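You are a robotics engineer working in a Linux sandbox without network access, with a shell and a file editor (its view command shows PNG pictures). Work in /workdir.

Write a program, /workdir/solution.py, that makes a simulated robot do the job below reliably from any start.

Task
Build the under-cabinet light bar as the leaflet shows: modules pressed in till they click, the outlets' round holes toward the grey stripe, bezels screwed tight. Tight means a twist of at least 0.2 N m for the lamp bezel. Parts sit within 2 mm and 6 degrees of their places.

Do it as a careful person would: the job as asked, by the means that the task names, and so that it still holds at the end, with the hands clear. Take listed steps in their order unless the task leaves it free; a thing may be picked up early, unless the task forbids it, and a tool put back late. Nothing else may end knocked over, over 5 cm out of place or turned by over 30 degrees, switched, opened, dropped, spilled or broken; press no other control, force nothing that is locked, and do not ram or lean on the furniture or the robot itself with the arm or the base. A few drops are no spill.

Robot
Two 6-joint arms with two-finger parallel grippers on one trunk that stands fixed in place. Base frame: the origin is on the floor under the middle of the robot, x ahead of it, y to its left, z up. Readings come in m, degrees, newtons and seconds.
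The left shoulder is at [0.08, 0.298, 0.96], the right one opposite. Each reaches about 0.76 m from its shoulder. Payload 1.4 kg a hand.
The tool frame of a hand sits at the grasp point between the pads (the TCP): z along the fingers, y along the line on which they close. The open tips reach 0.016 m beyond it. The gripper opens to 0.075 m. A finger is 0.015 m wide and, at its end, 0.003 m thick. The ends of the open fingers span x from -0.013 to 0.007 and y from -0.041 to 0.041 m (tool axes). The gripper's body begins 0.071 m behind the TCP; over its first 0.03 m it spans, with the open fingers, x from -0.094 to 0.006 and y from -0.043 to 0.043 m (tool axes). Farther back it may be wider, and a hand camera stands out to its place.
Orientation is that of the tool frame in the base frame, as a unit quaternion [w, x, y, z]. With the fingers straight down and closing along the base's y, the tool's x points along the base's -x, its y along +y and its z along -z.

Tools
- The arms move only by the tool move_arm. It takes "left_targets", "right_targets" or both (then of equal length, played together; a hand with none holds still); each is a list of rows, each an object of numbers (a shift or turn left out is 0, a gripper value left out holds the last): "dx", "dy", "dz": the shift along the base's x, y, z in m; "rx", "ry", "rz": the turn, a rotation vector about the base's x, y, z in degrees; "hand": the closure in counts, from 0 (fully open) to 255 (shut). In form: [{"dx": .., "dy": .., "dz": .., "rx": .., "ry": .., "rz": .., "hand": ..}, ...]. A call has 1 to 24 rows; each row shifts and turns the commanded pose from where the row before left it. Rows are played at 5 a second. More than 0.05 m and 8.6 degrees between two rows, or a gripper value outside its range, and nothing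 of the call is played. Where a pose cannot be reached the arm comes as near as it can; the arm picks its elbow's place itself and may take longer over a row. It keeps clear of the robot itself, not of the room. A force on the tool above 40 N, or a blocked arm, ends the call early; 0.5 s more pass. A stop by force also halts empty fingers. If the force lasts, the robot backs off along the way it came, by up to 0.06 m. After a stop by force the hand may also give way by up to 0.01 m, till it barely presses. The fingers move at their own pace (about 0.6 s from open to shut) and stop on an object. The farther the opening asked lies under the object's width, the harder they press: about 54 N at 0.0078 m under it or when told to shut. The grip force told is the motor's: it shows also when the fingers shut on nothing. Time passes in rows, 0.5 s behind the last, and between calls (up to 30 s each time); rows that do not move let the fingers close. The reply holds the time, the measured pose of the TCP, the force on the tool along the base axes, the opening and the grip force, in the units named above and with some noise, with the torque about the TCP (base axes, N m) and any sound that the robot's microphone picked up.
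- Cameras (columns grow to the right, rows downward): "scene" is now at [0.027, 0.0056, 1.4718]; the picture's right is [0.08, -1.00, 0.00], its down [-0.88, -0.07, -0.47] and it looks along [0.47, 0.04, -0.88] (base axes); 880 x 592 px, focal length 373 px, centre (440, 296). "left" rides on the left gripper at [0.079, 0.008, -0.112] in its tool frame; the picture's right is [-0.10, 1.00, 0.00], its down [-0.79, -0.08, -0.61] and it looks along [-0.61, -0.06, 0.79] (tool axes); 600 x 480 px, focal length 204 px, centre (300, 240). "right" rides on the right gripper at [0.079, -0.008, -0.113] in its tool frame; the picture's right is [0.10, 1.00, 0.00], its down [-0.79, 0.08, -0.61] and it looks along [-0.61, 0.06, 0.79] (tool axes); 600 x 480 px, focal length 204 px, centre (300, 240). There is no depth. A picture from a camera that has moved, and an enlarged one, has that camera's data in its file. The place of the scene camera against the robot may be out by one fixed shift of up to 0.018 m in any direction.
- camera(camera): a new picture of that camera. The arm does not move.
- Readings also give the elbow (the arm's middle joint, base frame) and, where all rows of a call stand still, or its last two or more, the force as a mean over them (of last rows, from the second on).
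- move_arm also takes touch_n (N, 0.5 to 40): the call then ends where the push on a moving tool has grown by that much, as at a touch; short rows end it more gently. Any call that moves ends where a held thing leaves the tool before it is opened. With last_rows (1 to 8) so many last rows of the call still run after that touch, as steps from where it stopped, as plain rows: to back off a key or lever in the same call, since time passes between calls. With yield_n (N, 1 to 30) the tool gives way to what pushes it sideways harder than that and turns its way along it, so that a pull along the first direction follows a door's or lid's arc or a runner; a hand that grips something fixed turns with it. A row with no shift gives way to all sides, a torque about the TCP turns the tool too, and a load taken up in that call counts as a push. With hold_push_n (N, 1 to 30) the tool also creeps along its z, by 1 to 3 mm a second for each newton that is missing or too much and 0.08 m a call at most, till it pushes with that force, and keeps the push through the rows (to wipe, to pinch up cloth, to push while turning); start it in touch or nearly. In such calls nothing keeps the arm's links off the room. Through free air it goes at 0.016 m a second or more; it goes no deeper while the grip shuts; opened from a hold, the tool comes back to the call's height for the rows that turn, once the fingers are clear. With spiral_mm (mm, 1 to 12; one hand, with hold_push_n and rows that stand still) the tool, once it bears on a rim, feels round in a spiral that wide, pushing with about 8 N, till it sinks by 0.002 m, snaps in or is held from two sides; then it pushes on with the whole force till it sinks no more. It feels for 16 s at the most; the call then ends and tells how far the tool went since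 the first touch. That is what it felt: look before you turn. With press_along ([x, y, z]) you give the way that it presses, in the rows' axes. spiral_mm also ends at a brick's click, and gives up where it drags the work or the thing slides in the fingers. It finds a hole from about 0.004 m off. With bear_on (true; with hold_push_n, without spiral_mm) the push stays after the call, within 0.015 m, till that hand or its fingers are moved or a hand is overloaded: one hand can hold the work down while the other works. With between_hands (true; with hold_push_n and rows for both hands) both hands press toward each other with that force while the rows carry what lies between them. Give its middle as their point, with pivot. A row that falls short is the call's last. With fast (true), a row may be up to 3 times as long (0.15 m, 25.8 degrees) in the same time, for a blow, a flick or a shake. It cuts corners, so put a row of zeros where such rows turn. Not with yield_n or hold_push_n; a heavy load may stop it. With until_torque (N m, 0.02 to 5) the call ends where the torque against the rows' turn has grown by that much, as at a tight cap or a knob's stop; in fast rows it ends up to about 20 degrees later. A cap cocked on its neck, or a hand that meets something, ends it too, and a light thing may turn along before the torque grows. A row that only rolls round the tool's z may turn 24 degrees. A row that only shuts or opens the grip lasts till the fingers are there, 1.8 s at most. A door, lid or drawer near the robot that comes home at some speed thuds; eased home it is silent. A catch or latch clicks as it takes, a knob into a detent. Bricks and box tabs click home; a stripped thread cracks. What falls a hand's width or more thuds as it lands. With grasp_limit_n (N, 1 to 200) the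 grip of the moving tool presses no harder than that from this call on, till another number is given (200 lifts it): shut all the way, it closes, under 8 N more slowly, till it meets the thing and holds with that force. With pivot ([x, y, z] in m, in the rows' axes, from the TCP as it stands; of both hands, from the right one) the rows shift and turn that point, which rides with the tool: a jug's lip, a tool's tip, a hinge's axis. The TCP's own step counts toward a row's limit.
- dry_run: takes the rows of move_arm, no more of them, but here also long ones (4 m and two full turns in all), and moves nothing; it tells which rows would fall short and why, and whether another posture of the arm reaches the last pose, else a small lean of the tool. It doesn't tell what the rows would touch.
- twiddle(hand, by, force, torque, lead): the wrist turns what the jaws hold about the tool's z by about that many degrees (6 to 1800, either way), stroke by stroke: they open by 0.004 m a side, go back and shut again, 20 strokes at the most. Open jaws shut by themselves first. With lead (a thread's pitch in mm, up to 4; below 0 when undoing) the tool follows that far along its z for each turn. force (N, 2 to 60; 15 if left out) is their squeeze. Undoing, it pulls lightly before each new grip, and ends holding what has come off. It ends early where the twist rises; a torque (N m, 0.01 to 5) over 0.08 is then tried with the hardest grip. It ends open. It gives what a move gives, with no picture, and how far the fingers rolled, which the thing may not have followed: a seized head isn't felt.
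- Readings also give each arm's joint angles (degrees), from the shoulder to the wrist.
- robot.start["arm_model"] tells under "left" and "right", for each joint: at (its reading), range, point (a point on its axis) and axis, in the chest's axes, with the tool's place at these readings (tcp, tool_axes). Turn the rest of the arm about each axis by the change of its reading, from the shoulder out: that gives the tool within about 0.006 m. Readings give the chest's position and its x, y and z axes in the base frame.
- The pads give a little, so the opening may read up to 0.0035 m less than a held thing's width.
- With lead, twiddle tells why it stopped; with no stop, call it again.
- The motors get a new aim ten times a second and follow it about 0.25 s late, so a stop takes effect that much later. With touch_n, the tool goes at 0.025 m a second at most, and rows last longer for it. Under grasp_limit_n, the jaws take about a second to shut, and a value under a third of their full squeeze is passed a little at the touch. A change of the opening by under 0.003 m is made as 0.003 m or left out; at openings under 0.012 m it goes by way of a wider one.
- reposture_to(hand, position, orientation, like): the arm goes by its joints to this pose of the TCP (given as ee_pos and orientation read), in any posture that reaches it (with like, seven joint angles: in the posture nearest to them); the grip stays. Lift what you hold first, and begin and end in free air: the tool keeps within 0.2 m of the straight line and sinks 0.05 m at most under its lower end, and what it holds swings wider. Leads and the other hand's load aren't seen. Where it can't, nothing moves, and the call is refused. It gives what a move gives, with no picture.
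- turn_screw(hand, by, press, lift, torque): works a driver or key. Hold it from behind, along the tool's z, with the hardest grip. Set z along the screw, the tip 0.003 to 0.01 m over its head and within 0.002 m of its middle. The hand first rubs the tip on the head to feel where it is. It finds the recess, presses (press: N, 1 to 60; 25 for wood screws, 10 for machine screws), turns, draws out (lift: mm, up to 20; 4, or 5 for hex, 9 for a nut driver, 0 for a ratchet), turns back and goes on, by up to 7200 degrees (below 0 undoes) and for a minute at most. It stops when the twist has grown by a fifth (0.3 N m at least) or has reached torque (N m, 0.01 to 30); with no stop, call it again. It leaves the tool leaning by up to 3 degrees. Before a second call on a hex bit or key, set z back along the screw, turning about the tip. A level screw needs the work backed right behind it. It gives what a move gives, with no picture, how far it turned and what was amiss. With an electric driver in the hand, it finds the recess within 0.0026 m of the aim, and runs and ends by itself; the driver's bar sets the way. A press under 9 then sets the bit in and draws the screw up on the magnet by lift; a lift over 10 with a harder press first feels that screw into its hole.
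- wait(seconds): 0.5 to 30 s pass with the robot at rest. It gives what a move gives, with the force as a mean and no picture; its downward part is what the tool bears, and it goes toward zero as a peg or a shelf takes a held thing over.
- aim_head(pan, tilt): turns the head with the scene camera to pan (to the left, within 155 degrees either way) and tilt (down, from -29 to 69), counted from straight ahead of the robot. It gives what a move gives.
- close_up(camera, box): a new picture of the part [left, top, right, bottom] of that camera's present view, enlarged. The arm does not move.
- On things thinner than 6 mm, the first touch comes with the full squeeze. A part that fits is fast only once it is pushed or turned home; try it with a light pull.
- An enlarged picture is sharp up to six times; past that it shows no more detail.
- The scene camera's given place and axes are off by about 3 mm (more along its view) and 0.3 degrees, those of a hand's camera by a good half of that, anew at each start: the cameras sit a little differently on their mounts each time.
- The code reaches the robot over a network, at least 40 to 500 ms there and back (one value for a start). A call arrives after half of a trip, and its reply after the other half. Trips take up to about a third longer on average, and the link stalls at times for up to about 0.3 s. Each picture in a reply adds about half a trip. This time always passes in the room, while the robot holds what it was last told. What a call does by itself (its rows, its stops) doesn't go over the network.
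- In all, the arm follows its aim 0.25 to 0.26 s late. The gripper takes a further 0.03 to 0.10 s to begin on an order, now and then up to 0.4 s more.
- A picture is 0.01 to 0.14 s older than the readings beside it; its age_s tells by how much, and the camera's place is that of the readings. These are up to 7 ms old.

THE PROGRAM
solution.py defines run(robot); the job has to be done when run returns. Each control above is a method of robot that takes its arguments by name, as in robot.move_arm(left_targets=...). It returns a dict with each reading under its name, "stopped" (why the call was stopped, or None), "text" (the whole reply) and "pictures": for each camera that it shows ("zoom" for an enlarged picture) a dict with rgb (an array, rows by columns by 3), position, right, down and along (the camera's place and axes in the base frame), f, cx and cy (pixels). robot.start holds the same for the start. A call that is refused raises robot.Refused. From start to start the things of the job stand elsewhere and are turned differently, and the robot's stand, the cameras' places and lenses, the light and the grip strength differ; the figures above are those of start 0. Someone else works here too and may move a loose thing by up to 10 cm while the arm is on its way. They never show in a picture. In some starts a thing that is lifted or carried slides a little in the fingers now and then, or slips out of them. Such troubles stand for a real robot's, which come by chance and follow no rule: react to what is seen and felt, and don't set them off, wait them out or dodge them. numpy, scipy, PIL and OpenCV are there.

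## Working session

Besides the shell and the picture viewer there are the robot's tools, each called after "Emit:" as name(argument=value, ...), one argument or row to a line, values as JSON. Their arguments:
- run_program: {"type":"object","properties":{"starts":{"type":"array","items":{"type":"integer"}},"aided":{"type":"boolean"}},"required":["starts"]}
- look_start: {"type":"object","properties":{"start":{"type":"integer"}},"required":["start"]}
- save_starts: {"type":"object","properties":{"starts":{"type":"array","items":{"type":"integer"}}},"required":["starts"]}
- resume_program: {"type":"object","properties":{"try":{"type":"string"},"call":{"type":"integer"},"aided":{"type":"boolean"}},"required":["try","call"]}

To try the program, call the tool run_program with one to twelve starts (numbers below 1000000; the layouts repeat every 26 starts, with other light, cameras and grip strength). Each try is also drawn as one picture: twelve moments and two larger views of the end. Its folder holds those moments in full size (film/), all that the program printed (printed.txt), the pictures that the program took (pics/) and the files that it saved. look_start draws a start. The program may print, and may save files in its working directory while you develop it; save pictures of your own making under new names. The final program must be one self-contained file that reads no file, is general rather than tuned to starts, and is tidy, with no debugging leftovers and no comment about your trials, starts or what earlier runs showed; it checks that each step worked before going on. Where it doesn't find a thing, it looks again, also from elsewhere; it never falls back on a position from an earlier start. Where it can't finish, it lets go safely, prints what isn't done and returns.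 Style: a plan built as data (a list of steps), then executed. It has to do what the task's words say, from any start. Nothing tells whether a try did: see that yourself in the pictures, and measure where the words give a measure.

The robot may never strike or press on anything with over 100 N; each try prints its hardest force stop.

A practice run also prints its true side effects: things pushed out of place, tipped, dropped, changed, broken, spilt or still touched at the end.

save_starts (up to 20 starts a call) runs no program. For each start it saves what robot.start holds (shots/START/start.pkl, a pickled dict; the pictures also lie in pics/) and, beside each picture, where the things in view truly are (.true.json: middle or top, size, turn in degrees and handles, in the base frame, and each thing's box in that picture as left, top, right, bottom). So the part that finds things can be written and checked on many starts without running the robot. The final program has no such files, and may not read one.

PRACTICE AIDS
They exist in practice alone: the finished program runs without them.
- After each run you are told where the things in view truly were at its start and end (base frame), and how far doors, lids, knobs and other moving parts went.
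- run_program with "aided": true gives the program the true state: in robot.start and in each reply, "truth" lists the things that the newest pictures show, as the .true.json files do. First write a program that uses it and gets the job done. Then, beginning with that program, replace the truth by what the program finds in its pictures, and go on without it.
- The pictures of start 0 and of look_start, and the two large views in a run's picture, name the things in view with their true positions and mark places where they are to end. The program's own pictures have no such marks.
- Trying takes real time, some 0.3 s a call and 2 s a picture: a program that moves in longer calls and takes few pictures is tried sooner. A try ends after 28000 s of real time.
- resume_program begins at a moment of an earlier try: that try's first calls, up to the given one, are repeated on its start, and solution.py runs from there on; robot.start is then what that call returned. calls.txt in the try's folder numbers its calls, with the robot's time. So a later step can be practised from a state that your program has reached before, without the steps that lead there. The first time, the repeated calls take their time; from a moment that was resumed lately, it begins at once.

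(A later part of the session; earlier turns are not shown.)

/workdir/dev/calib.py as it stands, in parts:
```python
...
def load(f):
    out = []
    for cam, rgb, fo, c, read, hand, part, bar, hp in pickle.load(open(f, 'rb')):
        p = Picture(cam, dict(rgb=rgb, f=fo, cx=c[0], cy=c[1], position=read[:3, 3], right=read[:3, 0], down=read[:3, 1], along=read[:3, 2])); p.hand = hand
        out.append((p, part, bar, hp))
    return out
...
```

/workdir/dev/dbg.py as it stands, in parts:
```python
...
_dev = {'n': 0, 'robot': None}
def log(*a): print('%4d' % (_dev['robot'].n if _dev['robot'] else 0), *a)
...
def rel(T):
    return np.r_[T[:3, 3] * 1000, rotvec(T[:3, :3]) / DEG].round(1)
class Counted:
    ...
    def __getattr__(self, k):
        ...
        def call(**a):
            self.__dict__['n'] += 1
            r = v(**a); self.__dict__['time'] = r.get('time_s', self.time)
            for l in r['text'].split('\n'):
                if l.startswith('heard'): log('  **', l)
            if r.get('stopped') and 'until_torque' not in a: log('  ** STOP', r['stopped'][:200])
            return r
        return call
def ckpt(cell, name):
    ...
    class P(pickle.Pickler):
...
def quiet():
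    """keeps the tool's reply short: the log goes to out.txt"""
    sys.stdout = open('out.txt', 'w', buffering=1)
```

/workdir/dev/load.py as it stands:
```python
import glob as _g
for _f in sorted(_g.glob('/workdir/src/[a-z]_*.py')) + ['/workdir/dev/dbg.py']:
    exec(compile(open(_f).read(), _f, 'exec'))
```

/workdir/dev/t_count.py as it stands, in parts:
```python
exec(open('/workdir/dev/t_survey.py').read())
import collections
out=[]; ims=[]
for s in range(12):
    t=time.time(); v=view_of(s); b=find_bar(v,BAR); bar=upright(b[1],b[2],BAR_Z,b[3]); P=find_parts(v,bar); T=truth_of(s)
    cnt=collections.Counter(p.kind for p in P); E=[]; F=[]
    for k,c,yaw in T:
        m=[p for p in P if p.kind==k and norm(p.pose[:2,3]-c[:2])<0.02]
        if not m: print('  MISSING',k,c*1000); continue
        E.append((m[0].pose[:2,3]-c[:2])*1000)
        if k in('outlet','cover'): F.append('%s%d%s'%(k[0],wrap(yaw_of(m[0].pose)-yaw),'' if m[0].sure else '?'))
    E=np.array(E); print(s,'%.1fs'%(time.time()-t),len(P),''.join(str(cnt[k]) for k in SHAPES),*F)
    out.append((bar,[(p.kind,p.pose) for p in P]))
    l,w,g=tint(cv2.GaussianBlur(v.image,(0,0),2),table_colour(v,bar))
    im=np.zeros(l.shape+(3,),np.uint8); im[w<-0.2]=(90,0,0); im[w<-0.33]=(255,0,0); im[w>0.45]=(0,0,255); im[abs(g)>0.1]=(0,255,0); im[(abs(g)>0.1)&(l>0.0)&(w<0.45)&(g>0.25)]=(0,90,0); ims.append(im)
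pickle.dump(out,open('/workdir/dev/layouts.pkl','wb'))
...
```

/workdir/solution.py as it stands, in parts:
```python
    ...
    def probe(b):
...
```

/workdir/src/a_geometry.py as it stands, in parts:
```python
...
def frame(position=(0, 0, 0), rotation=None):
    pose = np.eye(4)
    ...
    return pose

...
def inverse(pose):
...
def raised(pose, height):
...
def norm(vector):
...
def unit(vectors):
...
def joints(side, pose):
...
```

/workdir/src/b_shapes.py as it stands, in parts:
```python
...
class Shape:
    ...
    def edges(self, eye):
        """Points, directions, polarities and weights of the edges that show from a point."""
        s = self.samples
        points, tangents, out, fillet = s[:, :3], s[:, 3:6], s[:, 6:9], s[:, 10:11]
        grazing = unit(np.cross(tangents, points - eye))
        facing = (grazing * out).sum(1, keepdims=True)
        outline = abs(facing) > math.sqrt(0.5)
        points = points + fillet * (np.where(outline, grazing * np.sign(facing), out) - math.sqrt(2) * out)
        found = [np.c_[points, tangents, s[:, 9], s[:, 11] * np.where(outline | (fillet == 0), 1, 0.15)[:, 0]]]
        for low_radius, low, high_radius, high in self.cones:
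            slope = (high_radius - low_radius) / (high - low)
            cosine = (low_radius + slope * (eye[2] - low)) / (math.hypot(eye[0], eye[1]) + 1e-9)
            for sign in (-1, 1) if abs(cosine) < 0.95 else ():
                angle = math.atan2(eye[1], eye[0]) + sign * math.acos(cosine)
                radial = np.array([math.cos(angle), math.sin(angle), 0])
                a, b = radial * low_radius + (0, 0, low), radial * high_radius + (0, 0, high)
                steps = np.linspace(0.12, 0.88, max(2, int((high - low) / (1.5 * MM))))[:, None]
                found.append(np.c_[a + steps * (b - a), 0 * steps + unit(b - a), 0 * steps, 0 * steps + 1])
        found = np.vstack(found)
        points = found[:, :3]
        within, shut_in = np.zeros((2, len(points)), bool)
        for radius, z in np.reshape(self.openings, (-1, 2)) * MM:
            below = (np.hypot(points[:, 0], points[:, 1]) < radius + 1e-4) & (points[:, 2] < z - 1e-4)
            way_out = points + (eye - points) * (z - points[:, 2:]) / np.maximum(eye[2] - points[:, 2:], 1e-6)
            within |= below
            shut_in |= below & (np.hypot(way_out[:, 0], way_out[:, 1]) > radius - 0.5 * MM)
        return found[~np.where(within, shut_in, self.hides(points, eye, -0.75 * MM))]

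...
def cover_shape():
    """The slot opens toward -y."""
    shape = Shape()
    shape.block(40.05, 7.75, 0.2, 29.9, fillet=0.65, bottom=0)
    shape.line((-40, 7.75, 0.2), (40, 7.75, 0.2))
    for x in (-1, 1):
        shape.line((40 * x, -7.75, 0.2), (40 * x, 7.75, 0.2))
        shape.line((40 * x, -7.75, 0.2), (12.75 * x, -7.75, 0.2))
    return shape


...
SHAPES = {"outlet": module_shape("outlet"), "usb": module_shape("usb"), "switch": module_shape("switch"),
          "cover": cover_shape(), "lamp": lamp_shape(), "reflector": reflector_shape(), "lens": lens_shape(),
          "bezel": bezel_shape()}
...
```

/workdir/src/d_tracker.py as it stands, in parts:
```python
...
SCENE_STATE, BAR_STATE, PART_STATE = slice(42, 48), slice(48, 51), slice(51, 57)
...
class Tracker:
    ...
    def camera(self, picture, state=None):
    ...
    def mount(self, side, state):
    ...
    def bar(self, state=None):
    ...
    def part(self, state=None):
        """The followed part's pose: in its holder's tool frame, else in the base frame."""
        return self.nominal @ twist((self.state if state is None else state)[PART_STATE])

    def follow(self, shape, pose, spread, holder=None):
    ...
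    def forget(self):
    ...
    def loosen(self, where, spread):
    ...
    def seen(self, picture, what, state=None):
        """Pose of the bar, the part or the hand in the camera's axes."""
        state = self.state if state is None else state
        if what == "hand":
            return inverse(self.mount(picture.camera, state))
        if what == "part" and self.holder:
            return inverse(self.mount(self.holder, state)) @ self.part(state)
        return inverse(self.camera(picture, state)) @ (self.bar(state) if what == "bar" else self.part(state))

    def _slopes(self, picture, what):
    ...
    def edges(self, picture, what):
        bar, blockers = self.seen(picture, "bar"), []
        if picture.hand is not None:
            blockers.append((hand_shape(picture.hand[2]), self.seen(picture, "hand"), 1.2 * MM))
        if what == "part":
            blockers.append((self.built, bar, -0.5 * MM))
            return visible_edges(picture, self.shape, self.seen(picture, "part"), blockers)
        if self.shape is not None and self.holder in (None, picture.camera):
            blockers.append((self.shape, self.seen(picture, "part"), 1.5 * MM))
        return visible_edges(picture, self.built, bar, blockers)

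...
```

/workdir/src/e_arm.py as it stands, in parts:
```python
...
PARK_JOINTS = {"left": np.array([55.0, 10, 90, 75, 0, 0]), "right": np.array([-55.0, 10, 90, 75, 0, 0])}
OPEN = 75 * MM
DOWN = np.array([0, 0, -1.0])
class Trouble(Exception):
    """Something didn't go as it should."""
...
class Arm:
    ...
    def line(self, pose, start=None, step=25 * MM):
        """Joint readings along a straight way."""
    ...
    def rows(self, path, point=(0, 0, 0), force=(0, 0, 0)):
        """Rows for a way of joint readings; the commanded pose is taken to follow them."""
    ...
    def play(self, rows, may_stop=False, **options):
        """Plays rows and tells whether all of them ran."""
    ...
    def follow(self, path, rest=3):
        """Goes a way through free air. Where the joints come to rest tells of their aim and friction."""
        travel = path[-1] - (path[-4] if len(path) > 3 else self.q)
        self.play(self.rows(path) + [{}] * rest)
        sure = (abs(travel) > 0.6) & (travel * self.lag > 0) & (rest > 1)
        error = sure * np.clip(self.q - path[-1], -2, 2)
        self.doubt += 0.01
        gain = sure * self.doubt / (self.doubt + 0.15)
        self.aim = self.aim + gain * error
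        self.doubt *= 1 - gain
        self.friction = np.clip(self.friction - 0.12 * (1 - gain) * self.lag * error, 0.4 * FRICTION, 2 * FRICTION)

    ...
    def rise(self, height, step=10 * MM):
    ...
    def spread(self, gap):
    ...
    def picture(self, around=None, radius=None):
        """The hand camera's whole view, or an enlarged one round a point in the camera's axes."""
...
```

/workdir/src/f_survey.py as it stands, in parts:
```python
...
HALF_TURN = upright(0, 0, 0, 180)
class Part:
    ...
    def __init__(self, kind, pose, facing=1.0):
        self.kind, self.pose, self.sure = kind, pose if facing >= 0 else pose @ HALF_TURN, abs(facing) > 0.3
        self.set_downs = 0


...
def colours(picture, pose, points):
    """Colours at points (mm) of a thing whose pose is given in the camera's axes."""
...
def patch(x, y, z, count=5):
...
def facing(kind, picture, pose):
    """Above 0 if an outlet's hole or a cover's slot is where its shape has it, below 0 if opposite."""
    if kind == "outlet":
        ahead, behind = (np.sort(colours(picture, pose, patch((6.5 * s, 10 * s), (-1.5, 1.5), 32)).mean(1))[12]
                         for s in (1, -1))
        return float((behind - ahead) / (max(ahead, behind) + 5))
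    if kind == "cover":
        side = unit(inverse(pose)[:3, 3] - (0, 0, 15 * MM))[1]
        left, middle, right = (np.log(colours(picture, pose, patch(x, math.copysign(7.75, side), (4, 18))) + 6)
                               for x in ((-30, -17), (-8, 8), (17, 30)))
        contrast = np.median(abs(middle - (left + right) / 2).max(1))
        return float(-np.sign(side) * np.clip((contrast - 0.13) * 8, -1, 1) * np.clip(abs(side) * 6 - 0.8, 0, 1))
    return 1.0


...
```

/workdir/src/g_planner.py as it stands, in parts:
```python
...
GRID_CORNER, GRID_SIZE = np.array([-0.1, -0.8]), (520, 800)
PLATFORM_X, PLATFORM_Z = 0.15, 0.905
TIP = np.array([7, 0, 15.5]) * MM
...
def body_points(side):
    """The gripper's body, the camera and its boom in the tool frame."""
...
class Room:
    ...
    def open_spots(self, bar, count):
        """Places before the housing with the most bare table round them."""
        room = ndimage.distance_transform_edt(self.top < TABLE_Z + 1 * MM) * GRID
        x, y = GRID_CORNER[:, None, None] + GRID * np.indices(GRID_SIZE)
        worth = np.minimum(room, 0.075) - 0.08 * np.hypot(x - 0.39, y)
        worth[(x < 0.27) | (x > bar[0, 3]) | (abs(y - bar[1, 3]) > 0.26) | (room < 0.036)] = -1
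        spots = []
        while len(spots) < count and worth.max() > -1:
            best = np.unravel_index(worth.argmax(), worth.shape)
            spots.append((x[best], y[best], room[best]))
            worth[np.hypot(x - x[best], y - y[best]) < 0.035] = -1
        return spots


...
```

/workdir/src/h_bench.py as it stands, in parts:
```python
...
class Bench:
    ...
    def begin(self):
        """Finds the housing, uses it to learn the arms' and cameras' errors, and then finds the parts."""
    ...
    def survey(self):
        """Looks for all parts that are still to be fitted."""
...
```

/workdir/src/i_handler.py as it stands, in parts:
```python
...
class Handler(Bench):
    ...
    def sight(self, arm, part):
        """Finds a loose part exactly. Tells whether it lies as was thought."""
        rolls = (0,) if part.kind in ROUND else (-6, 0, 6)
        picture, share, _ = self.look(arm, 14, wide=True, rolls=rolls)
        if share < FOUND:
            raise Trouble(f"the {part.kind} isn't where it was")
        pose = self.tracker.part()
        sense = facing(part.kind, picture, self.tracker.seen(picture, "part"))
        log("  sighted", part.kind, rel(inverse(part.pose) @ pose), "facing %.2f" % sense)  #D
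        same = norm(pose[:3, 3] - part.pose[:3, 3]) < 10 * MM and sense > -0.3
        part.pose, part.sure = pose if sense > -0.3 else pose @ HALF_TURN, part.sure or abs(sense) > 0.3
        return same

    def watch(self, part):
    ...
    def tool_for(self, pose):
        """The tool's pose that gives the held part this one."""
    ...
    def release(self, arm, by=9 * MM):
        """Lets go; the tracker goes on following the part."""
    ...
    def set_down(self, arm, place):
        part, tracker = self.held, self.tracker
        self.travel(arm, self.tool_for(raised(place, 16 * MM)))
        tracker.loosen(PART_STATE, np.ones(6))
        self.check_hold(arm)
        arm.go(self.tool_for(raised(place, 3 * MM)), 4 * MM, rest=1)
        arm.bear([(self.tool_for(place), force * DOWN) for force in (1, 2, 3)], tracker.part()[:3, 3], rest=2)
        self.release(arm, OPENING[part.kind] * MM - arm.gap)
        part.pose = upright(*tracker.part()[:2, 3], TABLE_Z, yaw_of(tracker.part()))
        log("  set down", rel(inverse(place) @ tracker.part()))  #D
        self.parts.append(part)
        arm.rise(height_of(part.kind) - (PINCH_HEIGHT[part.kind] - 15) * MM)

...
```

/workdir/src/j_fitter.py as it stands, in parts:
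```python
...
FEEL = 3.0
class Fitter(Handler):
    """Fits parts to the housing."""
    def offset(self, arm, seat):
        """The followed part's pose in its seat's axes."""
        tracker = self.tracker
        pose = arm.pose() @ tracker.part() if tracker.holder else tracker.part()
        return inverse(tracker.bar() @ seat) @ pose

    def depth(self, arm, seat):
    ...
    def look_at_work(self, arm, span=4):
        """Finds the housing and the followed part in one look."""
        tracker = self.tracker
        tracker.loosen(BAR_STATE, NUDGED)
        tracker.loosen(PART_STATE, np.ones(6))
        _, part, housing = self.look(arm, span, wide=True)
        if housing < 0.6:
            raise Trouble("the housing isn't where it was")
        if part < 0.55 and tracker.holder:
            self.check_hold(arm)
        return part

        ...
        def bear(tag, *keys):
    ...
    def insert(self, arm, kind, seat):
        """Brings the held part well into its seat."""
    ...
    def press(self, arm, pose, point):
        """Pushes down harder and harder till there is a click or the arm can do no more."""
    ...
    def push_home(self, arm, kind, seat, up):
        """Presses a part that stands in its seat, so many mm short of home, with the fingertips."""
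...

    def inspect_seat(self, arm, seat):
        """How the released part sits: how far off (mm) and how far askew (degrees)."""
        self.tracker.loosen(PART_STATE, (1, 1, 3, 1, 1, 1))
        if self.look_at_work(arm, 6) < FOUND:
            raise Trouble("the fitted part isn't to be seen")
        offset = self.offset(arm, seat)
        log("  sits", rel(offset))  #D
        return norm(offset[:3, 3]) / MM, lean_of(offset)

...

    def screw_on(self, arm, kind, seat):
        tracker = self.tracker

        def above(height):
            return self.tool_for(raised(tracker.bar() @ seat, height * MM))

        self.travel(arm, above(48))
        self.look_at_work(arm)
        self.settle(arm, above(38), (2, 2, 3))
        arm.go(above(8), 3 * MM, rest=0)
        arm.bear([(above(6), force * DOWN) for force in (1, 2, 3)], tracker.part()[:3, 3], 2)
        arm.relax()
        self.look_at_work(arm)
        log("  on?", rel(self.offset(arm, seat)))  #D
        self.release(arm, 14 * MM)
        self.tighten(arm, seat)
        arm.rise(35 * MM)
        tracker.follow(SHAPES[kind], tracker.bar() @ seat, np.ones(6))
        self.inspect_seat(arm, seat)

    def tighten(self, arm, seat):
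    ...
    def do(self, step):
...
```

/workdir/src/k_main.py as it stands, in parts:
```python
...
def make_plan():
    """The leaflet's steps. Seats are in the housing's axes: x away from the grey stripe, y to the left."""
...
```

View /tmp/s.png

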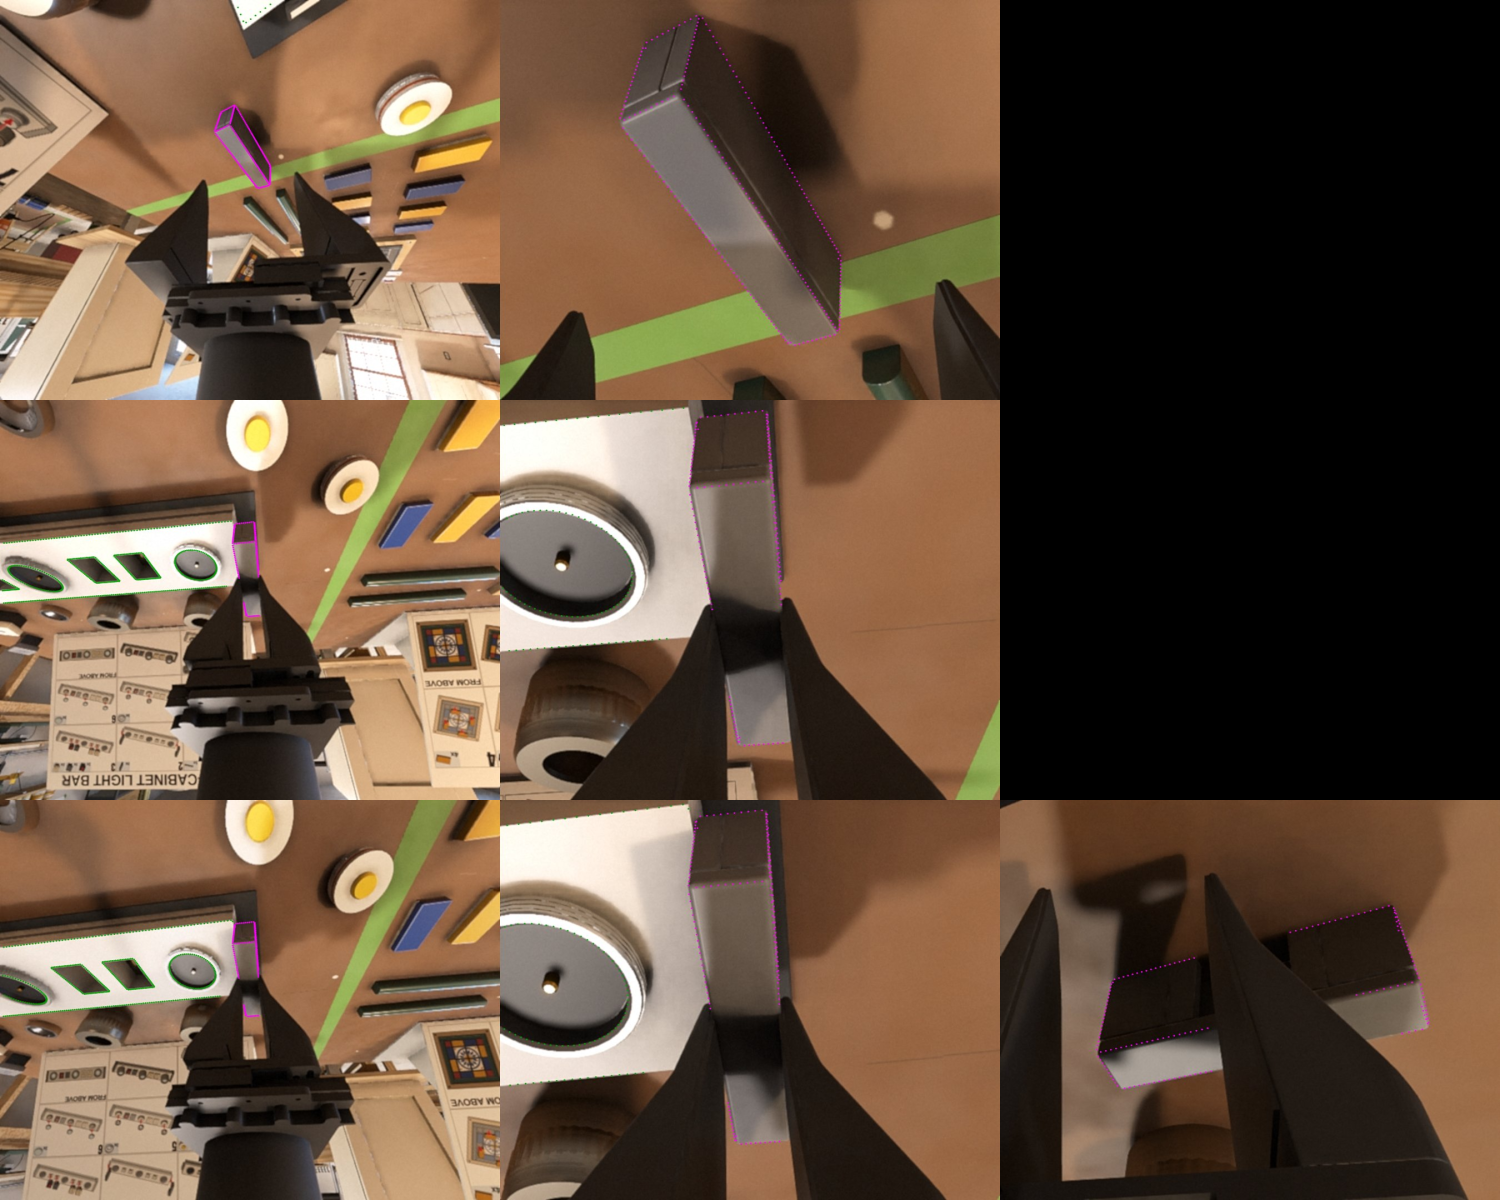

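```bash
cd /workdir; python - <<'E'
exec(open('/workdir/dev/load.py').read())
out=pickle.load(open('runs/027_start0/probe.pkl','rb'))
bad=np.array(['short' in t for *_,t in out]); P=np.array([b for b,*_ in out])
bp=body_points('left'); W=bp@P[:,:3,:3].transpose(0,2,1)+P[:,None,:3,3]
cam=W[:,:27]; body=W[:,33:]; cx=cam[...,0].min(1)*1000; cz=cam[...,2].mean(1)*1000; bx=body[...,0].min(1)*1000
print('cam minx vs z')
for lo in range(40,260,15):
    print(lo, *['%d/%d'%(bad[m].sum(),m.sum()) for z in range(760,960,30) for m in [(cx>=lo)&(cx<lo+15)&(cz>=z)&(cz<z+30)]], sep='\t')
print('body minx where cam>190')
for lo in range(100,260,10):
    m=(bx>=lo)&(bx<lo+10)&(cx>190); print(lo,bad[m].sum(),m.sum(),end=' | ')
for k in np.where(bad&(cx>185))[0][:20]: print('\n',rel(P[k])[:3],out[k][1:3],cx[k],bx[k],joints('left',P[k]),end='')
E
```

```text
cam minx vs z
40	0/0	1/1	0/0	2/2	0/0	0/0	0/0
55	0/0	1/1	1/1	1/1	2/2	0/0	0/0
70	0/0	0/0	5/5	7/7	0/4	1/3	0/0
85	0/0	3/3	4/4	6/9	0/7	1/5	0/0
100	0/0	1/1	5/6	4/8	2/10	1/8	0/0
115	0/0	2/2	6/6	12/14	0/5	1/9	0/2
130	0/0	4/4	9/9	12/16	0/9	0/11	0/4
145	0/0	3/3	2/2	9/17	2/12	1/6	1/2
160	0/0	0/2	0/5	1/15	4/18	4/14	1/9
175	0/0	1/3	1/11	1/20	3/11	0/10	0/7
190	0/0	1/1	0/6	2/17	5/14	2/9	2/7
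205	0/0	0/1	1/7	2/15	0/11	1/17	0/5
220	0/0	1/6	0/4	0/12	2/19	0/14	2/13
235	0/0	0/0	1/2	2/22	2/16	0/7	0/7
250	0/0	0/2	1/4	1/8	1/20	0/12	1/9
body minx where cam>190
100 1 1 | 110 3 5 | 120 4 4 | 130 4 8 | 140 5 5 | 150 11 13 | 160 9 16 | 170 1 15 | 180 0 15 | 190 0 14 | 200 0 21 | 210 0 21 | 220 0 24 | 230 0 25 | 240 0 37 | 250 0 27 | 
 [252.8 145.  763.8] (-141.50409865636112, -5.537269622022675) 293.7588258492131 142.07147986591724 [-52.8  18.5 128.4  33.2  -5.5  88.7]
 [209.3 131.3 763.5] (-90.44608664722341, -7.280841627805661) 204.7576558220239 160.5248331550316 [-57.5  25.5 117.7  42.9  -4.   32.8]
 [216.8 259.2 815.9] (-90.82951581123945, 30.02311109430554) 213.4698539742922 168.09351232933253 [  1.6 -11.7 141.8  51.2  30.   92.7]
 [215.4 341.9 815.9] (86.74638711154381, 29.55821174523797) 185.80901930534267 164.20720808831337 [ -0.7 -14.  143.4  49.2 -29.5 -87. ]
 [203.5 261.2 765.5] (-92.66691796197756, 38.72771487819466) 204.4092297924611 154.16963981124576 [ 11.9   7.3 146.6  37.4  37.3 108.4]
 [202.6 193.3 815.5] (-95.18632270131661, 38.524825222833925) 209.19274577576311 152.19335066575292 [-14.3 -13.5 146.   40.4  38.   78.5]
 [228.2 -63.1 765.8] (-127.06829372453491, 15.780013227394512) 283.23970674350704 147.00047600528904 [-64.8  39.6  87.6  45.4  13.9  61.4]
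 [204.8 318.5 815.9] (-83.93019266586144, 17.973849427238523) 185.23587094340172 152.8289167768599 [ 11.  -16.  143.1  54.5  17.9  95.2]
 [222.2 443.7 764.6] (-72.56093947451731, 0.858806500192955) 185.59054133313114 173.2927818610668 [ 30.8  10.9 137.1  32.3   0.8 103.4]
 [207.3  34.5 763.1] (-130.13644553857114, -9.83895866695786) 233.58707812699564 99.74408633416265 [-72.5  34.7 102.2  48.5  -8.3  57.3]
 [207.7 -17.8 765.1] (-122.80432997251236, 5.333857529548471) 246.22799799455896 120.20922641764837 [-68.8  35.4  95.9  45.5   4.3  53.9]
 [232.1 186.5 764.9] (-110.6152166403642, 3.9908687752872893) 254.26751982044294 155.89887127907275 [-41.8  12.  134.6  32.    3.7  68.8]
 [ 216.1 -115.5  763.4] (-83.18906330635944, -7.667397174028851) 200.80981317554506 168.5042679777358 [-71.2  71.4  29.7  86.4  -1.6  11.9]
 [204.2 338.5 763.1] (-117.59952691494493, -9.469043174784503) 221.8308522175838 111.02153690040839 [-12.3  -2.8 158.5  21.8  -9.1 105.5]
 [203.7  10.5 815.7] (-87.60409638562335, 34.40049911325568) 192.1597308465465 153.03106365155784 [-58.7   8.1 127.5  13.5  15.9  24.5]
 [220.8 195.2 815.4] (-140.84712075295172, 9.102664450627092) 284.42399473439247 127.23327405662211 [-38.1  -5.  135.1  51.9   8.9 102.9]
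 [207.6  79.4 764.1] (-131.1521432859341, -2.852899273372067) 244.74197687145283 106.40603989744588 [-66.5  24.5 117.4  39.4  -2.6  64.7]
 [220.8  37.7 765.7] (-120.42118977442388, 35.51923604384288) 279.587252268804 161.53078706329032 [-47.6  22.6 121.6  23.8  33.7  69.2]
 [209.6  59.8 766. ] (-120.77512453475157, 23.779933027601892) 261.82833560540195 139.04197257049117 [-53.   19.1 123.5  27.9  21.9  65.9]
 [216.1 241.6 765.5] (-86.66967642291608, 9.887519108943014) 203.85568543035342 166.62250424705752 [-25.    2.6 145.   27.6   8.7  61.3]
```

```bash
cd /workdir; python - <<'E'
def sub(p, old, new, n=1):
    p='/workdir/src/'+p; s=open(p).read(); assert old in s, (p, old); open(p,'w').write(s.replace(old,new,n))
sub('g_planner.py','PLATFORM_X, PLATFORM_Z = 0.15, 0.905','PLATFORM_X, PLATFORM_Z = 0.17, 0.905')
sub('g_planner.py','(x < 0.27)','(x < 0.29)')
sub('b_shapes.py','outline | (fillet == 0)','outline | (fillet < 1 * MM)')
sub('b_shapes.py','''        shape.line((40 * x, -7.75, 0.2), (12.75 * x, -7.75, 0.2))
''','''        shape.line((40 * x, -7.75, 0.2), (12.75 * x, -7.75, 0.2))
    shape.samples[abs(shape.samples[:, 4]) > 0.5, 11] = 3
''')
sub('d_tracker.py','''"""The followed part's pose: in its holder's tool frame, else in the base frame."""''','''"""The followed part's pose: in the frame of the hand or the bar that holds it, else in the base frame."""''')
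sub('d_tracker.py','''        if what == "part" and self.holder:
            return inverse(self.mount(self.holder, state)) @ self.part(state)
        return inverse(self.camera(picture, state)) @ (self.bar(state) if what == "bar" else self.part(state))
''','''        if what == "part" and self.holder in SIDES:
            return inverse(self.mount(self.holder, state)) @ self.part(state)
        pose = inverse(self.camera(picture, state))
        if what == "bar" or self.holder == "bar":
            pose = pose @ self.bar(state)
        return pose if what == "bar" else pose @ self.part(state)
''')
sub('d_tracker.py','self.holder in (None, picture.camera)','self.holder in (None, "bar", picture.camera)')
sub('f_survey.py','''        self.kind, self.pose, self.sure = kind, pose if facing >= 0 else pose @ HALF_TURN, abs(facing) > 0.3
        self.set_downs = 0
''','''        self.kind, self.pose, self.belief, self.set_downs = kind, pose, 0.0, 0
        self.weigh(facing)

    @property
    def sure(self):
        return self.belief > 0.3

    def weigh(self, facing):
        """Adds what a picture tells of the way it faces. Tells whether the pose stays."""
        belief = self.belief + facing
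        self.pose, self.belief = self.pose if belief >= 0 else self.pose @ HALF_TURN, min(abs(belief), 1.5)
        return belief >= 0
''')
s=open('/workdir/src/f_survey.py').read()
old=s[s.index('        side = unit(inverse(pose)[:3, 3] - (0, 0, 15 * MM))[1]'):s.index('    return 1.0\n')]
sub('f_survey.py',old,'''        eye = unit(inverse(pose)[:3, 3] - (0, 0, 15 * MM))
        left, middle, right = (np.log(colours(picture, pose, patch(x, math.copysign(7.75, eye[1]), (3, 19))) + 6)
                               for x in ((-30, -17), (-8, 8), (17, 30)))
        contrast = np.percentile(abs(middle - (left + right) / 2).max(1), 65)
        slot = np.clip((contrast - 0.15) * 8, -1, 1) * np.clip(abs(eye[1]) * 6 - 0.8, 0, 1)
        log("    slot contrast %.2f" % contrast, eye * 100, np.exp(left).mean())  #D
        return float(-np.sign(eye[1]) * slot * (1 if slot > 0 else np.clip(abs(unit(eye[:2])[1]) * 4 - 2.2, 0, 1)))
''')
sub('i_handler.py','''        same = norm(pose[:3, 3] - part.pose[:3, 3]) < 10 * MM and sense > -0.3
        part.pose, part.sure = pose if sense > -0.3 else pose @ HALF_TURN, part.sure or abs(sense) > 0.3
        return same
''','''        moved, part.pose = norm(pose[:3, 3] - part.pose[:3, 3]), pose
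        return part.weigh(sense) and part.sure and moved < 10 * MM
''')
sub('e_arm.py','''        self.play(self.rows(path) + [{}] * rest)
''','''        before = (self.q, self.aim, self.lag)  #D
        self.play(self.rows(path) + [{}] * rest)
        moves(self, before, path, rest)  #D
        if rest and abs(self.q - path[-1]).max() > 8:
            self.aim, self.doubt = self.q.copy(), np.full(6, 2.0)
            raise Trouble(f"the {self.side} arm didn't get where it was sent")
''')
sub('j_fitter.py','''        pose = arm.pose() @ tracker.part() if tracker.holder else tracker.part()
        return inverse(tracker.bar() @ seat) @ pose
''','''        if tracker.holder == "bar":
            return inverse(seat) @ tracker.part()
        return inverse(tracker.bar() @ seat) @ arm.pose() @ tracker.part()
''')
sub('j_fitter.py','''        tracker.loosen(PART_STATE, np.ones(6))
        _, part, housing''','''        tracker.loosen(PART_STATE, np.ones(6) * bool(self.held))
        _, part, housing''')
sub('j_fitter.py','if part < 0.55 and tracker.holder:','if part < 0.55 and self.held:')
s=open('/workdir/src/j_fitter.py').read()
old=s[s.index('    def inspect_seat'):s.index('    def screw_on')]
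sub('j_fitter.py',old,'''    def inspect_seat(self, arm, kind, seat, play, up=0.0):
        """How a released part sits in its seat; play tells how far it can lie off (mm, degrees)."""
        self.tracker.follow(SHAPES[kind], raised(seat, up * MM), play, "bar")
        if self.look_at_work(arm, 2 * max(play[:3])) < FOUND:
            raise Trouble(f"the {kind} isn't to be seen in its seat")
        log("  sits", rel(self.offset(arm, seat)))  #D
        return self.offset(arm, seat)

    def fit_cover(self, arm, kind, seat):
        self.insert(arm, kind, seat)
        self.release(arm)
        arm.rise(30 * MM)
        arm.spread(50 * MM)
        up = self.inspect_seat(arm, kind, seat, (0.4, 0.6, 6, 1, 1, 0.5), 3)[2, 3] / MM
        if up > 1:
            self.push_home(arm, kind, seat, up)
            arm.spread(50 * MM)
            self.inspect_seat(arm, kind, seat, (0.4, 0.6, 3, 1, 1, 0.5))

    def click_in(self, arm, kind, seat):
        arm.clicked = False
        self.insert(arm, kind, seat)
        clicked = self.press(arm, self.tool_for(self.tracker.bar() @ seat), self.tracker.part()[:3, 3])
        self.release(arm, 8 * MM)
        arm.rise(30 * MM)
        self.inspect_seat(arm, kind, seat, (0.5, 0.5, 2, 1, 1, 0.5))
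        if not clicked and not self.push_home(arm, kind, seat, 1.5):
            log("NO CLICK")  #D

    def lay_in(self, arm, kind, seat):
        self.insert(arm, kind, seat)
        arm.bear([(self.tool_for(self.tracker.bar() @ seat), FEEL * DOWN)], self.tracker.part()[:3, 3], 2)
        self.release(arm)
        arm.rise(25 * MM)
        self.inspect_seat(arm, kind, seat, (2, 2, 2, 4, 4, 0))

''')
sub('j_fitter.py','''        tracker.follow(SHAPES[kind], tracker.bar() @ seat, np.ones(6))
        self.inspect_seat(arm, seat)
''','''        self.inspect_seat(arm, kind, seat, (0.5, 0.5, 3, 2, 2, 0))
''')
sub('j_fitter.py','''        self.release(arm, 14 * MM)
''','''        self.release(arm, 14 * MM)
        tracker.follow(SHAPES[kind], raised(seat, 3 * MM), np.zeros(6), "bar")
''')
s=open('/workdir/src/j_fitter.py').read()
s+='''
    def recover(self):
        for arm in self.arms.values():
            if abs(arm.q - PARK_JOINTS[arm.side]).max() > 6:
                if self.held and arm.gap < 8 * MM:
                    self.held = None
                    self.tracker.forget()
                if not self.held:
                    arm.spread(min(OPEN, arm.gap + 8 * MM))
                arm.rise(35 * MM)
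                if self.held:
                    raise Trouble("holding")
        self.survey()

    def carry_out(self, step):
        for _ in range(4):
            try:
                return self.do(step)
            except Trouble as trouble:
                print(f"{step.name}: {trouble}")
                self.recover()
        raise Trouble("it failed again and again")
'''
open('/workdir/src/j_fitter.py','w').write(s)
p='/workdir/dev/dbg.py'; s=open(p).read()
s=s.replace('''                if l.startswith('heard'): log('  **', l)
            if r.get('stopped') and 'until_torque' not in a: log('  ** STOP', r['stopped'][:200])
''','''                if k == 'move_arm' and not l.startswith(('left_', 'right_', 'chest', 'head', 'time_s', 'truth', 'stops so far')): log('  **', l[:260])
''')
s+='''def moves(arm, before, path, rest):
    with open('moves.pkl', 'ab') as f: pickle.dump((_dev['robot'].n, arm.side, before, np.array(path), rest, arm.q, arm.aim, arm.lag, arm.friction), f)
def full(robot, first=0, last=18, c=None):
    quiet(); plan = make_plan()
    try:
        if c is None: c = Fitter(Counted(robot), [s.kind for s in plan]); c.begin(); ckpt(c, '0')
        for k, step in list(enumerate(plan))[first:last]:
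            log('=====', step.name); c.carry_out(step); ckpt(c, str(k + 1))
    except Exception: print(traceback.format_exc())
    return c
'''
open(p,'w').write(s)
E
cat > dev/sub.py <<'E'
def sub(p, old, new, n=1):
    p = '/workdir/src/' + p; s = open(p).read(); assert old in s, (p, old); open(p, 'w').write(s.replace(old, new, n))
def between(p, a, b, new):
    p = '/workdir/src/' + p; s = open(p).read(); i = s.index(a); j = len(s) if b is None else s.index(b, i); open(p, 'w').write(s[:i] + new + s[j:])
E
cat > solution.py <<'E'
exec(open('/workdir/dev/load.py').read())
def run(robot): full(robot, 0, 7)
E
python dev/t_count.py | cut -c1-100
```

```text
   0     slot contrast 1.15 [41.7 53.5 73.5] 44.601215
   0     slot contrast 0.03 [22.3 49.4 84. ] 53.050518
0 6.3s 18 21123333 c-89 c-90 o-90 o89?
   0     slot contrast 1.24 [-61.9 -24.5  74.6] 65.531944
   0     slot contrast 0.04 [-34.4   8.5  93.5] 73.82492
1 5.9s 18 21123333 c-90? c-89 o-89 o-90
   0     slot contrast 0.03 [-31.8  59.1  74.2] 45.262794
   0     slot contrast 0.07 [34.1 39.1 85.5] 33.363045
2 6.0s 18 21123333 c-89 c-90 o-89 o-88
   0     slot contrast 1.10 [-37.7  54.4  74.9] 70.44305
   0     slot contrast 0.69 [-40.9  28.5  86.7] 62.666744
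3 6.0s 18 21123333 c-89 c-89 o-89 o-88
   0     slot contrast 0.59 [-41.3 -20.8  88.7] 64.06826
   0     slot contrast 1.45 [33.4 31.4 88.9] 28.325514
4 5.9s 18 21123333 c-91 c-90 o-90 o-88
   0     slot contrast 1.36 [-23.8  57.9  78. ] 38.229393
   0     slot contrast 1.16 [48.  38.5 78.9] 42.486828
5 5.8s 18 21123333 c-89 c-91 o-89 o-90
   0     slot contrast 1.25 [-13.8  37.3  91.8] 23.705034
   0     slot contrast 0.04 [-17.5  62.9  75.7] 53.932503
6 5.7s 18 21123333 c-90 c-90 o-91 o-91
   0     slot contrast 0.05 [-32.5  51.9  79.1] 62.812157
   0     slot contrast 1.41 [-63.2  30.9  71.1] 68.313416
7 5.9s 18 21123333 c-91 c-91 o-89 o-89
   0     slot contrast 0.05 [34.3 59.8 72.5] 37.41957
   0     slot contrast 1.14 [ 9.9 59.5 79.8] 32.98287
8 5.9s 18 21123333 c-89 c-88 o-89 o-90?
   0     slot contrast 1.05 [-28.7  27.9  91.6] 47.836563
   0     slot contrast 0.04 [43.2  3.6 90.1] 109.30625
   0     slot contrast 0.47 [39.7  3.7 91.7] 92.078094
9 6.0s 20 31133333 c-88? c-89 o-90 o-89
   0     slot contrast 0.43 [-40.9  19.2  89.2] 64.705475
   0     slot contrast 0.02 [-4.4 60.4 79.6] 57.74099
10 6.0s 18 21123333 c-90 c-90 o-88 o-91
   0     slot contrast 1.20 [18.8 54.9 81.4] 30.864733
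   0     slot contrast 1.09 [-53.   49.4  68.9] 59.194088
11 6.3s 18 21123333 c-90 c-89 o-89 o-91
```

```bash
cd /workdir; sed -i 's/(contrast - 0.15) \* 8/(contrast - 0.13) * 10/' src/f_survey.py
```

```text
(no output)
```

Emit:
run_program(
  starts=[0,1,2,7],
)

```text
start 0: the program ran to its end; ended at 617 s after 434 calls; force stops 0; side effects: none; picture: runs/028_start0/film.png
truly, at the start (base frame, m): reflector middle [0.64, 0.439, 0.746], turned 83.0 degrees; frosted lens middle [0.233, -0.004, 0.746], turned -53.0 degrees; reflector middle [0.545, 0.397, 0.746], turned 177.0 degrees; frosted lens middle [0.401, 0.008, 0.746], turned 61.0 degrees; reflector middle [0.423, -0.074, 0.746], turned 30.0 degrees; frosted lens middle [0.473, -0.243, 0.746], turned -138.0 degrees; end cover middle [0.666, -0.216, 0.755], turned 18.0 degrees; end cover middle [0.319, 0.384, 0.755], turned -103.0 degrees; lamp module middle [0.428, 0.439, 0.75], turned 69.0 degrees; lamp bezel middle [0.645, 0.313, 0.759], turned -62.0 degrees; lamp module middle [0.445, 0.112, 0.75], turned 93.0 degrees; lamp bezel middle [0.359, 0.244, 0.759], turned 144.0 degrees; lamp module middle [0.641, 0.231, 0.75], turned 41.0 degrees; lamp bezel middle [0.645, 0.058, 0.759], turned -21.0 degrees; outlet module middle [0.569, -0.187, 0.756], turned -15.0 degrees; outlet module middle [0.433, -0.147, 0.756], turned -127.0 degrees
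truly, at the end (base frame, m): reflector middle [0.64, 0.439, 0.746], turned 83.0 degrees; frosted lens middle [0.233, -0.004, 0.746], turned -53.0 degrees; reflector middle [0.545, 0.397, 0.746], turned 177.0 degrees; frosted lens middle [0.401, 0.008, 0.746], turned 61.0 degrees; reflector middle [0.423, -0.074, 0.746], turned 30.0 degrees; frosted lens middle [0.473, -0.243, 0.746], turned -138.0 degrees; end cover middle [0.525, -0.103, 0.758], turned -90.0 degrees; end cover middle [0.524, 0.343, 0.758], turned 90.0 degrees; lamp module middle [0.524, 0.292, 0.784], turned 49.0 degrees; lamp bezel middle [0.645, 0.313, 0.759], turned -62.0 degrees; lamp module middle [0.445, 0.112, 0.75], turned 93.0 degrees; lamp bezel middle [0.359, 0.244, 0.759], turned 144.0 degrees; lamp module middle [0.641, 0.231, 0.75], turned 41.0 degrees; lamp bezel middle [0.645, 0.058, 0.759], turned -21.0 degrees; outlet module middle [0.524, 0.182, 0.768], turned -90.0 degrees; outlet module middle [0.524, 0.23, 0.768], turned -90.0 degrees

start 1: the program ran to its end; ended at 910 s after 529 calls; force stops 0; side effects: lb led2 is still touched; picture: runs/028_start1/film.png
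truly, at the start (base frame, m): reflector middle [0.427, 0.264, 0.746], turned -72.0 degrees; frosted lens middle [0.337, -0.138, 0.746], turned -119.0 degrees; reflector middle [0.622, 0.212, 0.746], turned 98.0 degrees; frosted lens middle [0.317, -0.206, 0.746], turned -95.0 degrees; reflector middle [0.581, -0.207, 0.746], turned 59.0 degrees; frosted lens middle [0.415, -0.195, 0.746], turned -36.0 degrees; end cover middle [0.312, 0.017, 0.755], turned 107.0 degrees; end cover middle [0.637, 0.263, 0.755], turned 91.0 degrees; lamp module middle [0.361, -0.04, 0.75], turned -91.0 degrees; lamp bezel middle [0.629, 0.144, 0.759], turned 2.0 degrees; lamp module middle [0.384, 0.101, 0.75], turned -170.0 degrees; lamp bezel middle [0.342, 0.264, 0.759], turned 133.0 degrees; lamp module middle [0.493, 0.352, 0.75], turned 146.0 degrees; lamp bezel middle [0.596, 0.388, 0.759], turned 149.0 degrees; outlet module middle [0.428, 0.032, 0.756], turned -33.0 degrees; outlet module middle [0.663, -0.23, 0.756], turned 78.0 degrees
truly, at the end (base frame, m): reflector middle [0.427, 0.264, 0.746], turned -72.0 degrees; frosted lens middle [0.337, -0.138, 0.746], turned -119.0 degrees; reflector middle [0.622, 0.212, 0.746], turned 98.0 degrees; frosted lens middle [0.317, -0.206, 0.746], turned -95.0 degrees; reflector middle [0.581, -0.207, 0.746], turned 59.0 degrees; frosted lens middle [0.415, -0.195, 0.746], turned -36.0 degrees; end cover middle [0.527, -0.152, 0.758], turned -89.0 degrees; end cover middle [0.527, 0.293, 0.784], turned 90.0 degrees; lamp module middle [0.361, -0.04, 0.75], turned -91.0 degrees; lamp bezel middle [0.629, 0.144, 0.759], turned 2.0 degrees; lamp module middle [0.384, 0.101, 0.75], turned -170.0 degrees; lamp bezel middle [0.342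, 0.264, 0.759], turned 133.0 degrees; lamp module middle [0.528, 0.241, 0.81], turned 134.0 degrees; lamp bezel middle [0.596, 0.388, 0.759], turned 149.0 degrees; outlet module middle [0.527, 0.18, 0.787], turned -90.0 degrees; outlet module middle [0.527, 0.132, 0.784], turned -90.0 degrees

start 2: the program ran to its end; ended at 215 s after 132 calls; force stops 0; side effects: none; picture: runs/028_start2/film.png
truly, at the start (base frame, m): reflector middle [0.409, 0.112, 0.746], turned 146.0 degrees; frosted lens middle [0.334, 0.121, 0.746], turned 175.0 degrees; reflector middle [0.348, 0.378, 0.746], turned -11.0 degrees; frosted lens middle [0.689, -0.333, 0.746], turned -129.0 degrees; reflector middle [0.635, -0.1, 0.746], turned -156.0 degrees; frosted lens middle [0.526, -0.29, 0.746], turned 104.0 degrees; end cover middle [0.352, -0.298, 0.755], turned 178.0 degrees; end cover middle [0.609, 0.316, 0.755], turned -180.0 degrees; lamp module middle [0.296, 0.295, 0.75], turned -118.0 degrees; lamp bezel middle [0.64, 0.16, 0.759], turned 173.0 degrees; lamp module middle [0.439, 0.259, 0.75], turned -12.0 degrees; lamp bezel middle [0.302, 0.031, 0.759], turned 91.0 degrees; lamp module middle [0.478, 0.332, 0.75], turned 26.0 degrees; lamp bezel middle [0.629, 0.018, 0.759], turned -9.0 degrees; outlet module middle [0.411, -0.03, 0.756], turned -103.0 degrees; outlet module middle [0.636, -0.192, 0.756], turned 151.0 degrees
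truly, at the end (base frame, m): reflector middle [0.409, 0.112, 0.746], turned 146.0 degrees; frosted lens middle [0.334, 0.121, 0.746], turned 175.0 degrees; reflector middle [0.348, 0.378, 0.746], turned -11.0 degrees; frosted lens middle [0.689, -0.333, 0.746], turned -129.0 degrees; reflector middle [0.635, -0.1, 0.746], turned -156.0 degrees; frosted lens middle [0.526, -0.29, 0.746], turned 104.0 degrees; end cover middle [0.525, 0.243, 0.758], turned 90.0 degrees; end cover middle [0.647, 0.252, 0.755], turned -158.0 degrees; lamp module middle [0.296, 0.295, 0.75], turned -118.0 degrees; lamp bezel middle [0.64, 0.16, 0.759], turned 173.0 degrees; lamp module middle [0.439, 0.259, 0.75], turned -12.0 degrees; lamp bezel middle [0.302, 0.031, 0.759], turned 91.0 degrees; lamp module middle [0.478, 0.332, 0.75], turned 26.0 degrees; lamp bezel middle [0.629, 0.018, 0.759], turned -9.0 degrees; outlet module middle [0.411, -0.03, 0.756], turned -103.0 degrees; outlet module middle [0.636, -0.192, 0.756], turned 151.0 degrees

start 7: the program ran to its end; ended at 237 s after 170 calls; force stops 0; side effects: lb end0 is still touched; picture: runs/028_start7/film.png
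truly, at the start (base frame, m): reflector middle [0.476, 0.081, 0.746], turned 25.0 degrees; frosted lens middle [0.349, -0.135, 0.746], turned 8.0 degrees; reflector middle [0.425, -0.113, 0.746], turned 3.0 degrees; frosted lens middle [0.497, -0.157, 0.746], turned 99.0 degrees; reflector middle [0.428, 0.189, 0.746], turned 104.0 degrees; frosted lens middle [0.362, -0.262, 0.746], turned 127.0 degrees; end cover middle [0.452, -0.385, 0.755], turned 106.0 degrees; end cover middle [0.704, 0.297, 0.755], turned -39.0 degrees; lamp module middle [0.324, 0.057, 0.75], turned -15.0 degrees; lamp bezel middle [0.329, 0.22, 0.759], turned 154.0 degrees; lamp module middle [0.365, -0.021, 0.75], turned -160.0 degrees; lamp bezel middle [0.701, 0.186, 0.759], turned -90.0 degrees; lamp module middle [0.542, 0.246, 0.75], turned 14.0 degrees; lamp bezel middle [0.686, -0.021, 0.759], turned 90.0 degrees; outlet module middle [0.464, -0.043, 0.756], turned -128.0 degrees; outlet module middle [0.694, -0.31, 0.756], turned -16.0 degrees
truly, at the end (base frame, m): reflector middle [0.476, 0.081, 0.746], turned 25.0 degrees; frosted lens middle [0.349, -0.135, 0.746], turned 8.0 degrees; reflector middle [0.425, -0.113, 0.746], turned 3.0 degrees; frosted lens middle [0.497, -0.157, 0.746], turned 99.0 degrees; reflector middle [0.428, 0.189, 0.746], turned 104.0 degrees; frosted lens middle [0.362, -0.262, 0.746], turned 127.0 degrees; end cover middle [0.584, -0.252, 0.799], turned -90.0 degrees; end cover middle [0.576, 0.195, 0.758], turned 92.0 degrees; lamp module middle [0.324, 0.057, 0.75], turned -15.0 degrees; lamp bezel middle [0.329, 0.22, 0.759], turned 154.0 degrees; lamp module middle [0.365, -0.021, 0.75], turned -160.0 degrees; lamp bezel middle [0.701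, 0.186, 0.759], turned -90.0 degrees; lamp module middle [0.542, 0.246, 0.75], turned 14.0 degrees; lamp bezel middle [0.686, -0.021, 0.759], turned 90.0 degrees; outlet module middle [0.464, -0.043, 0.756], turned -128.0 degrees; outlet module middle [0.694, -0.31, 0.756], turned -16.0 degrees
```

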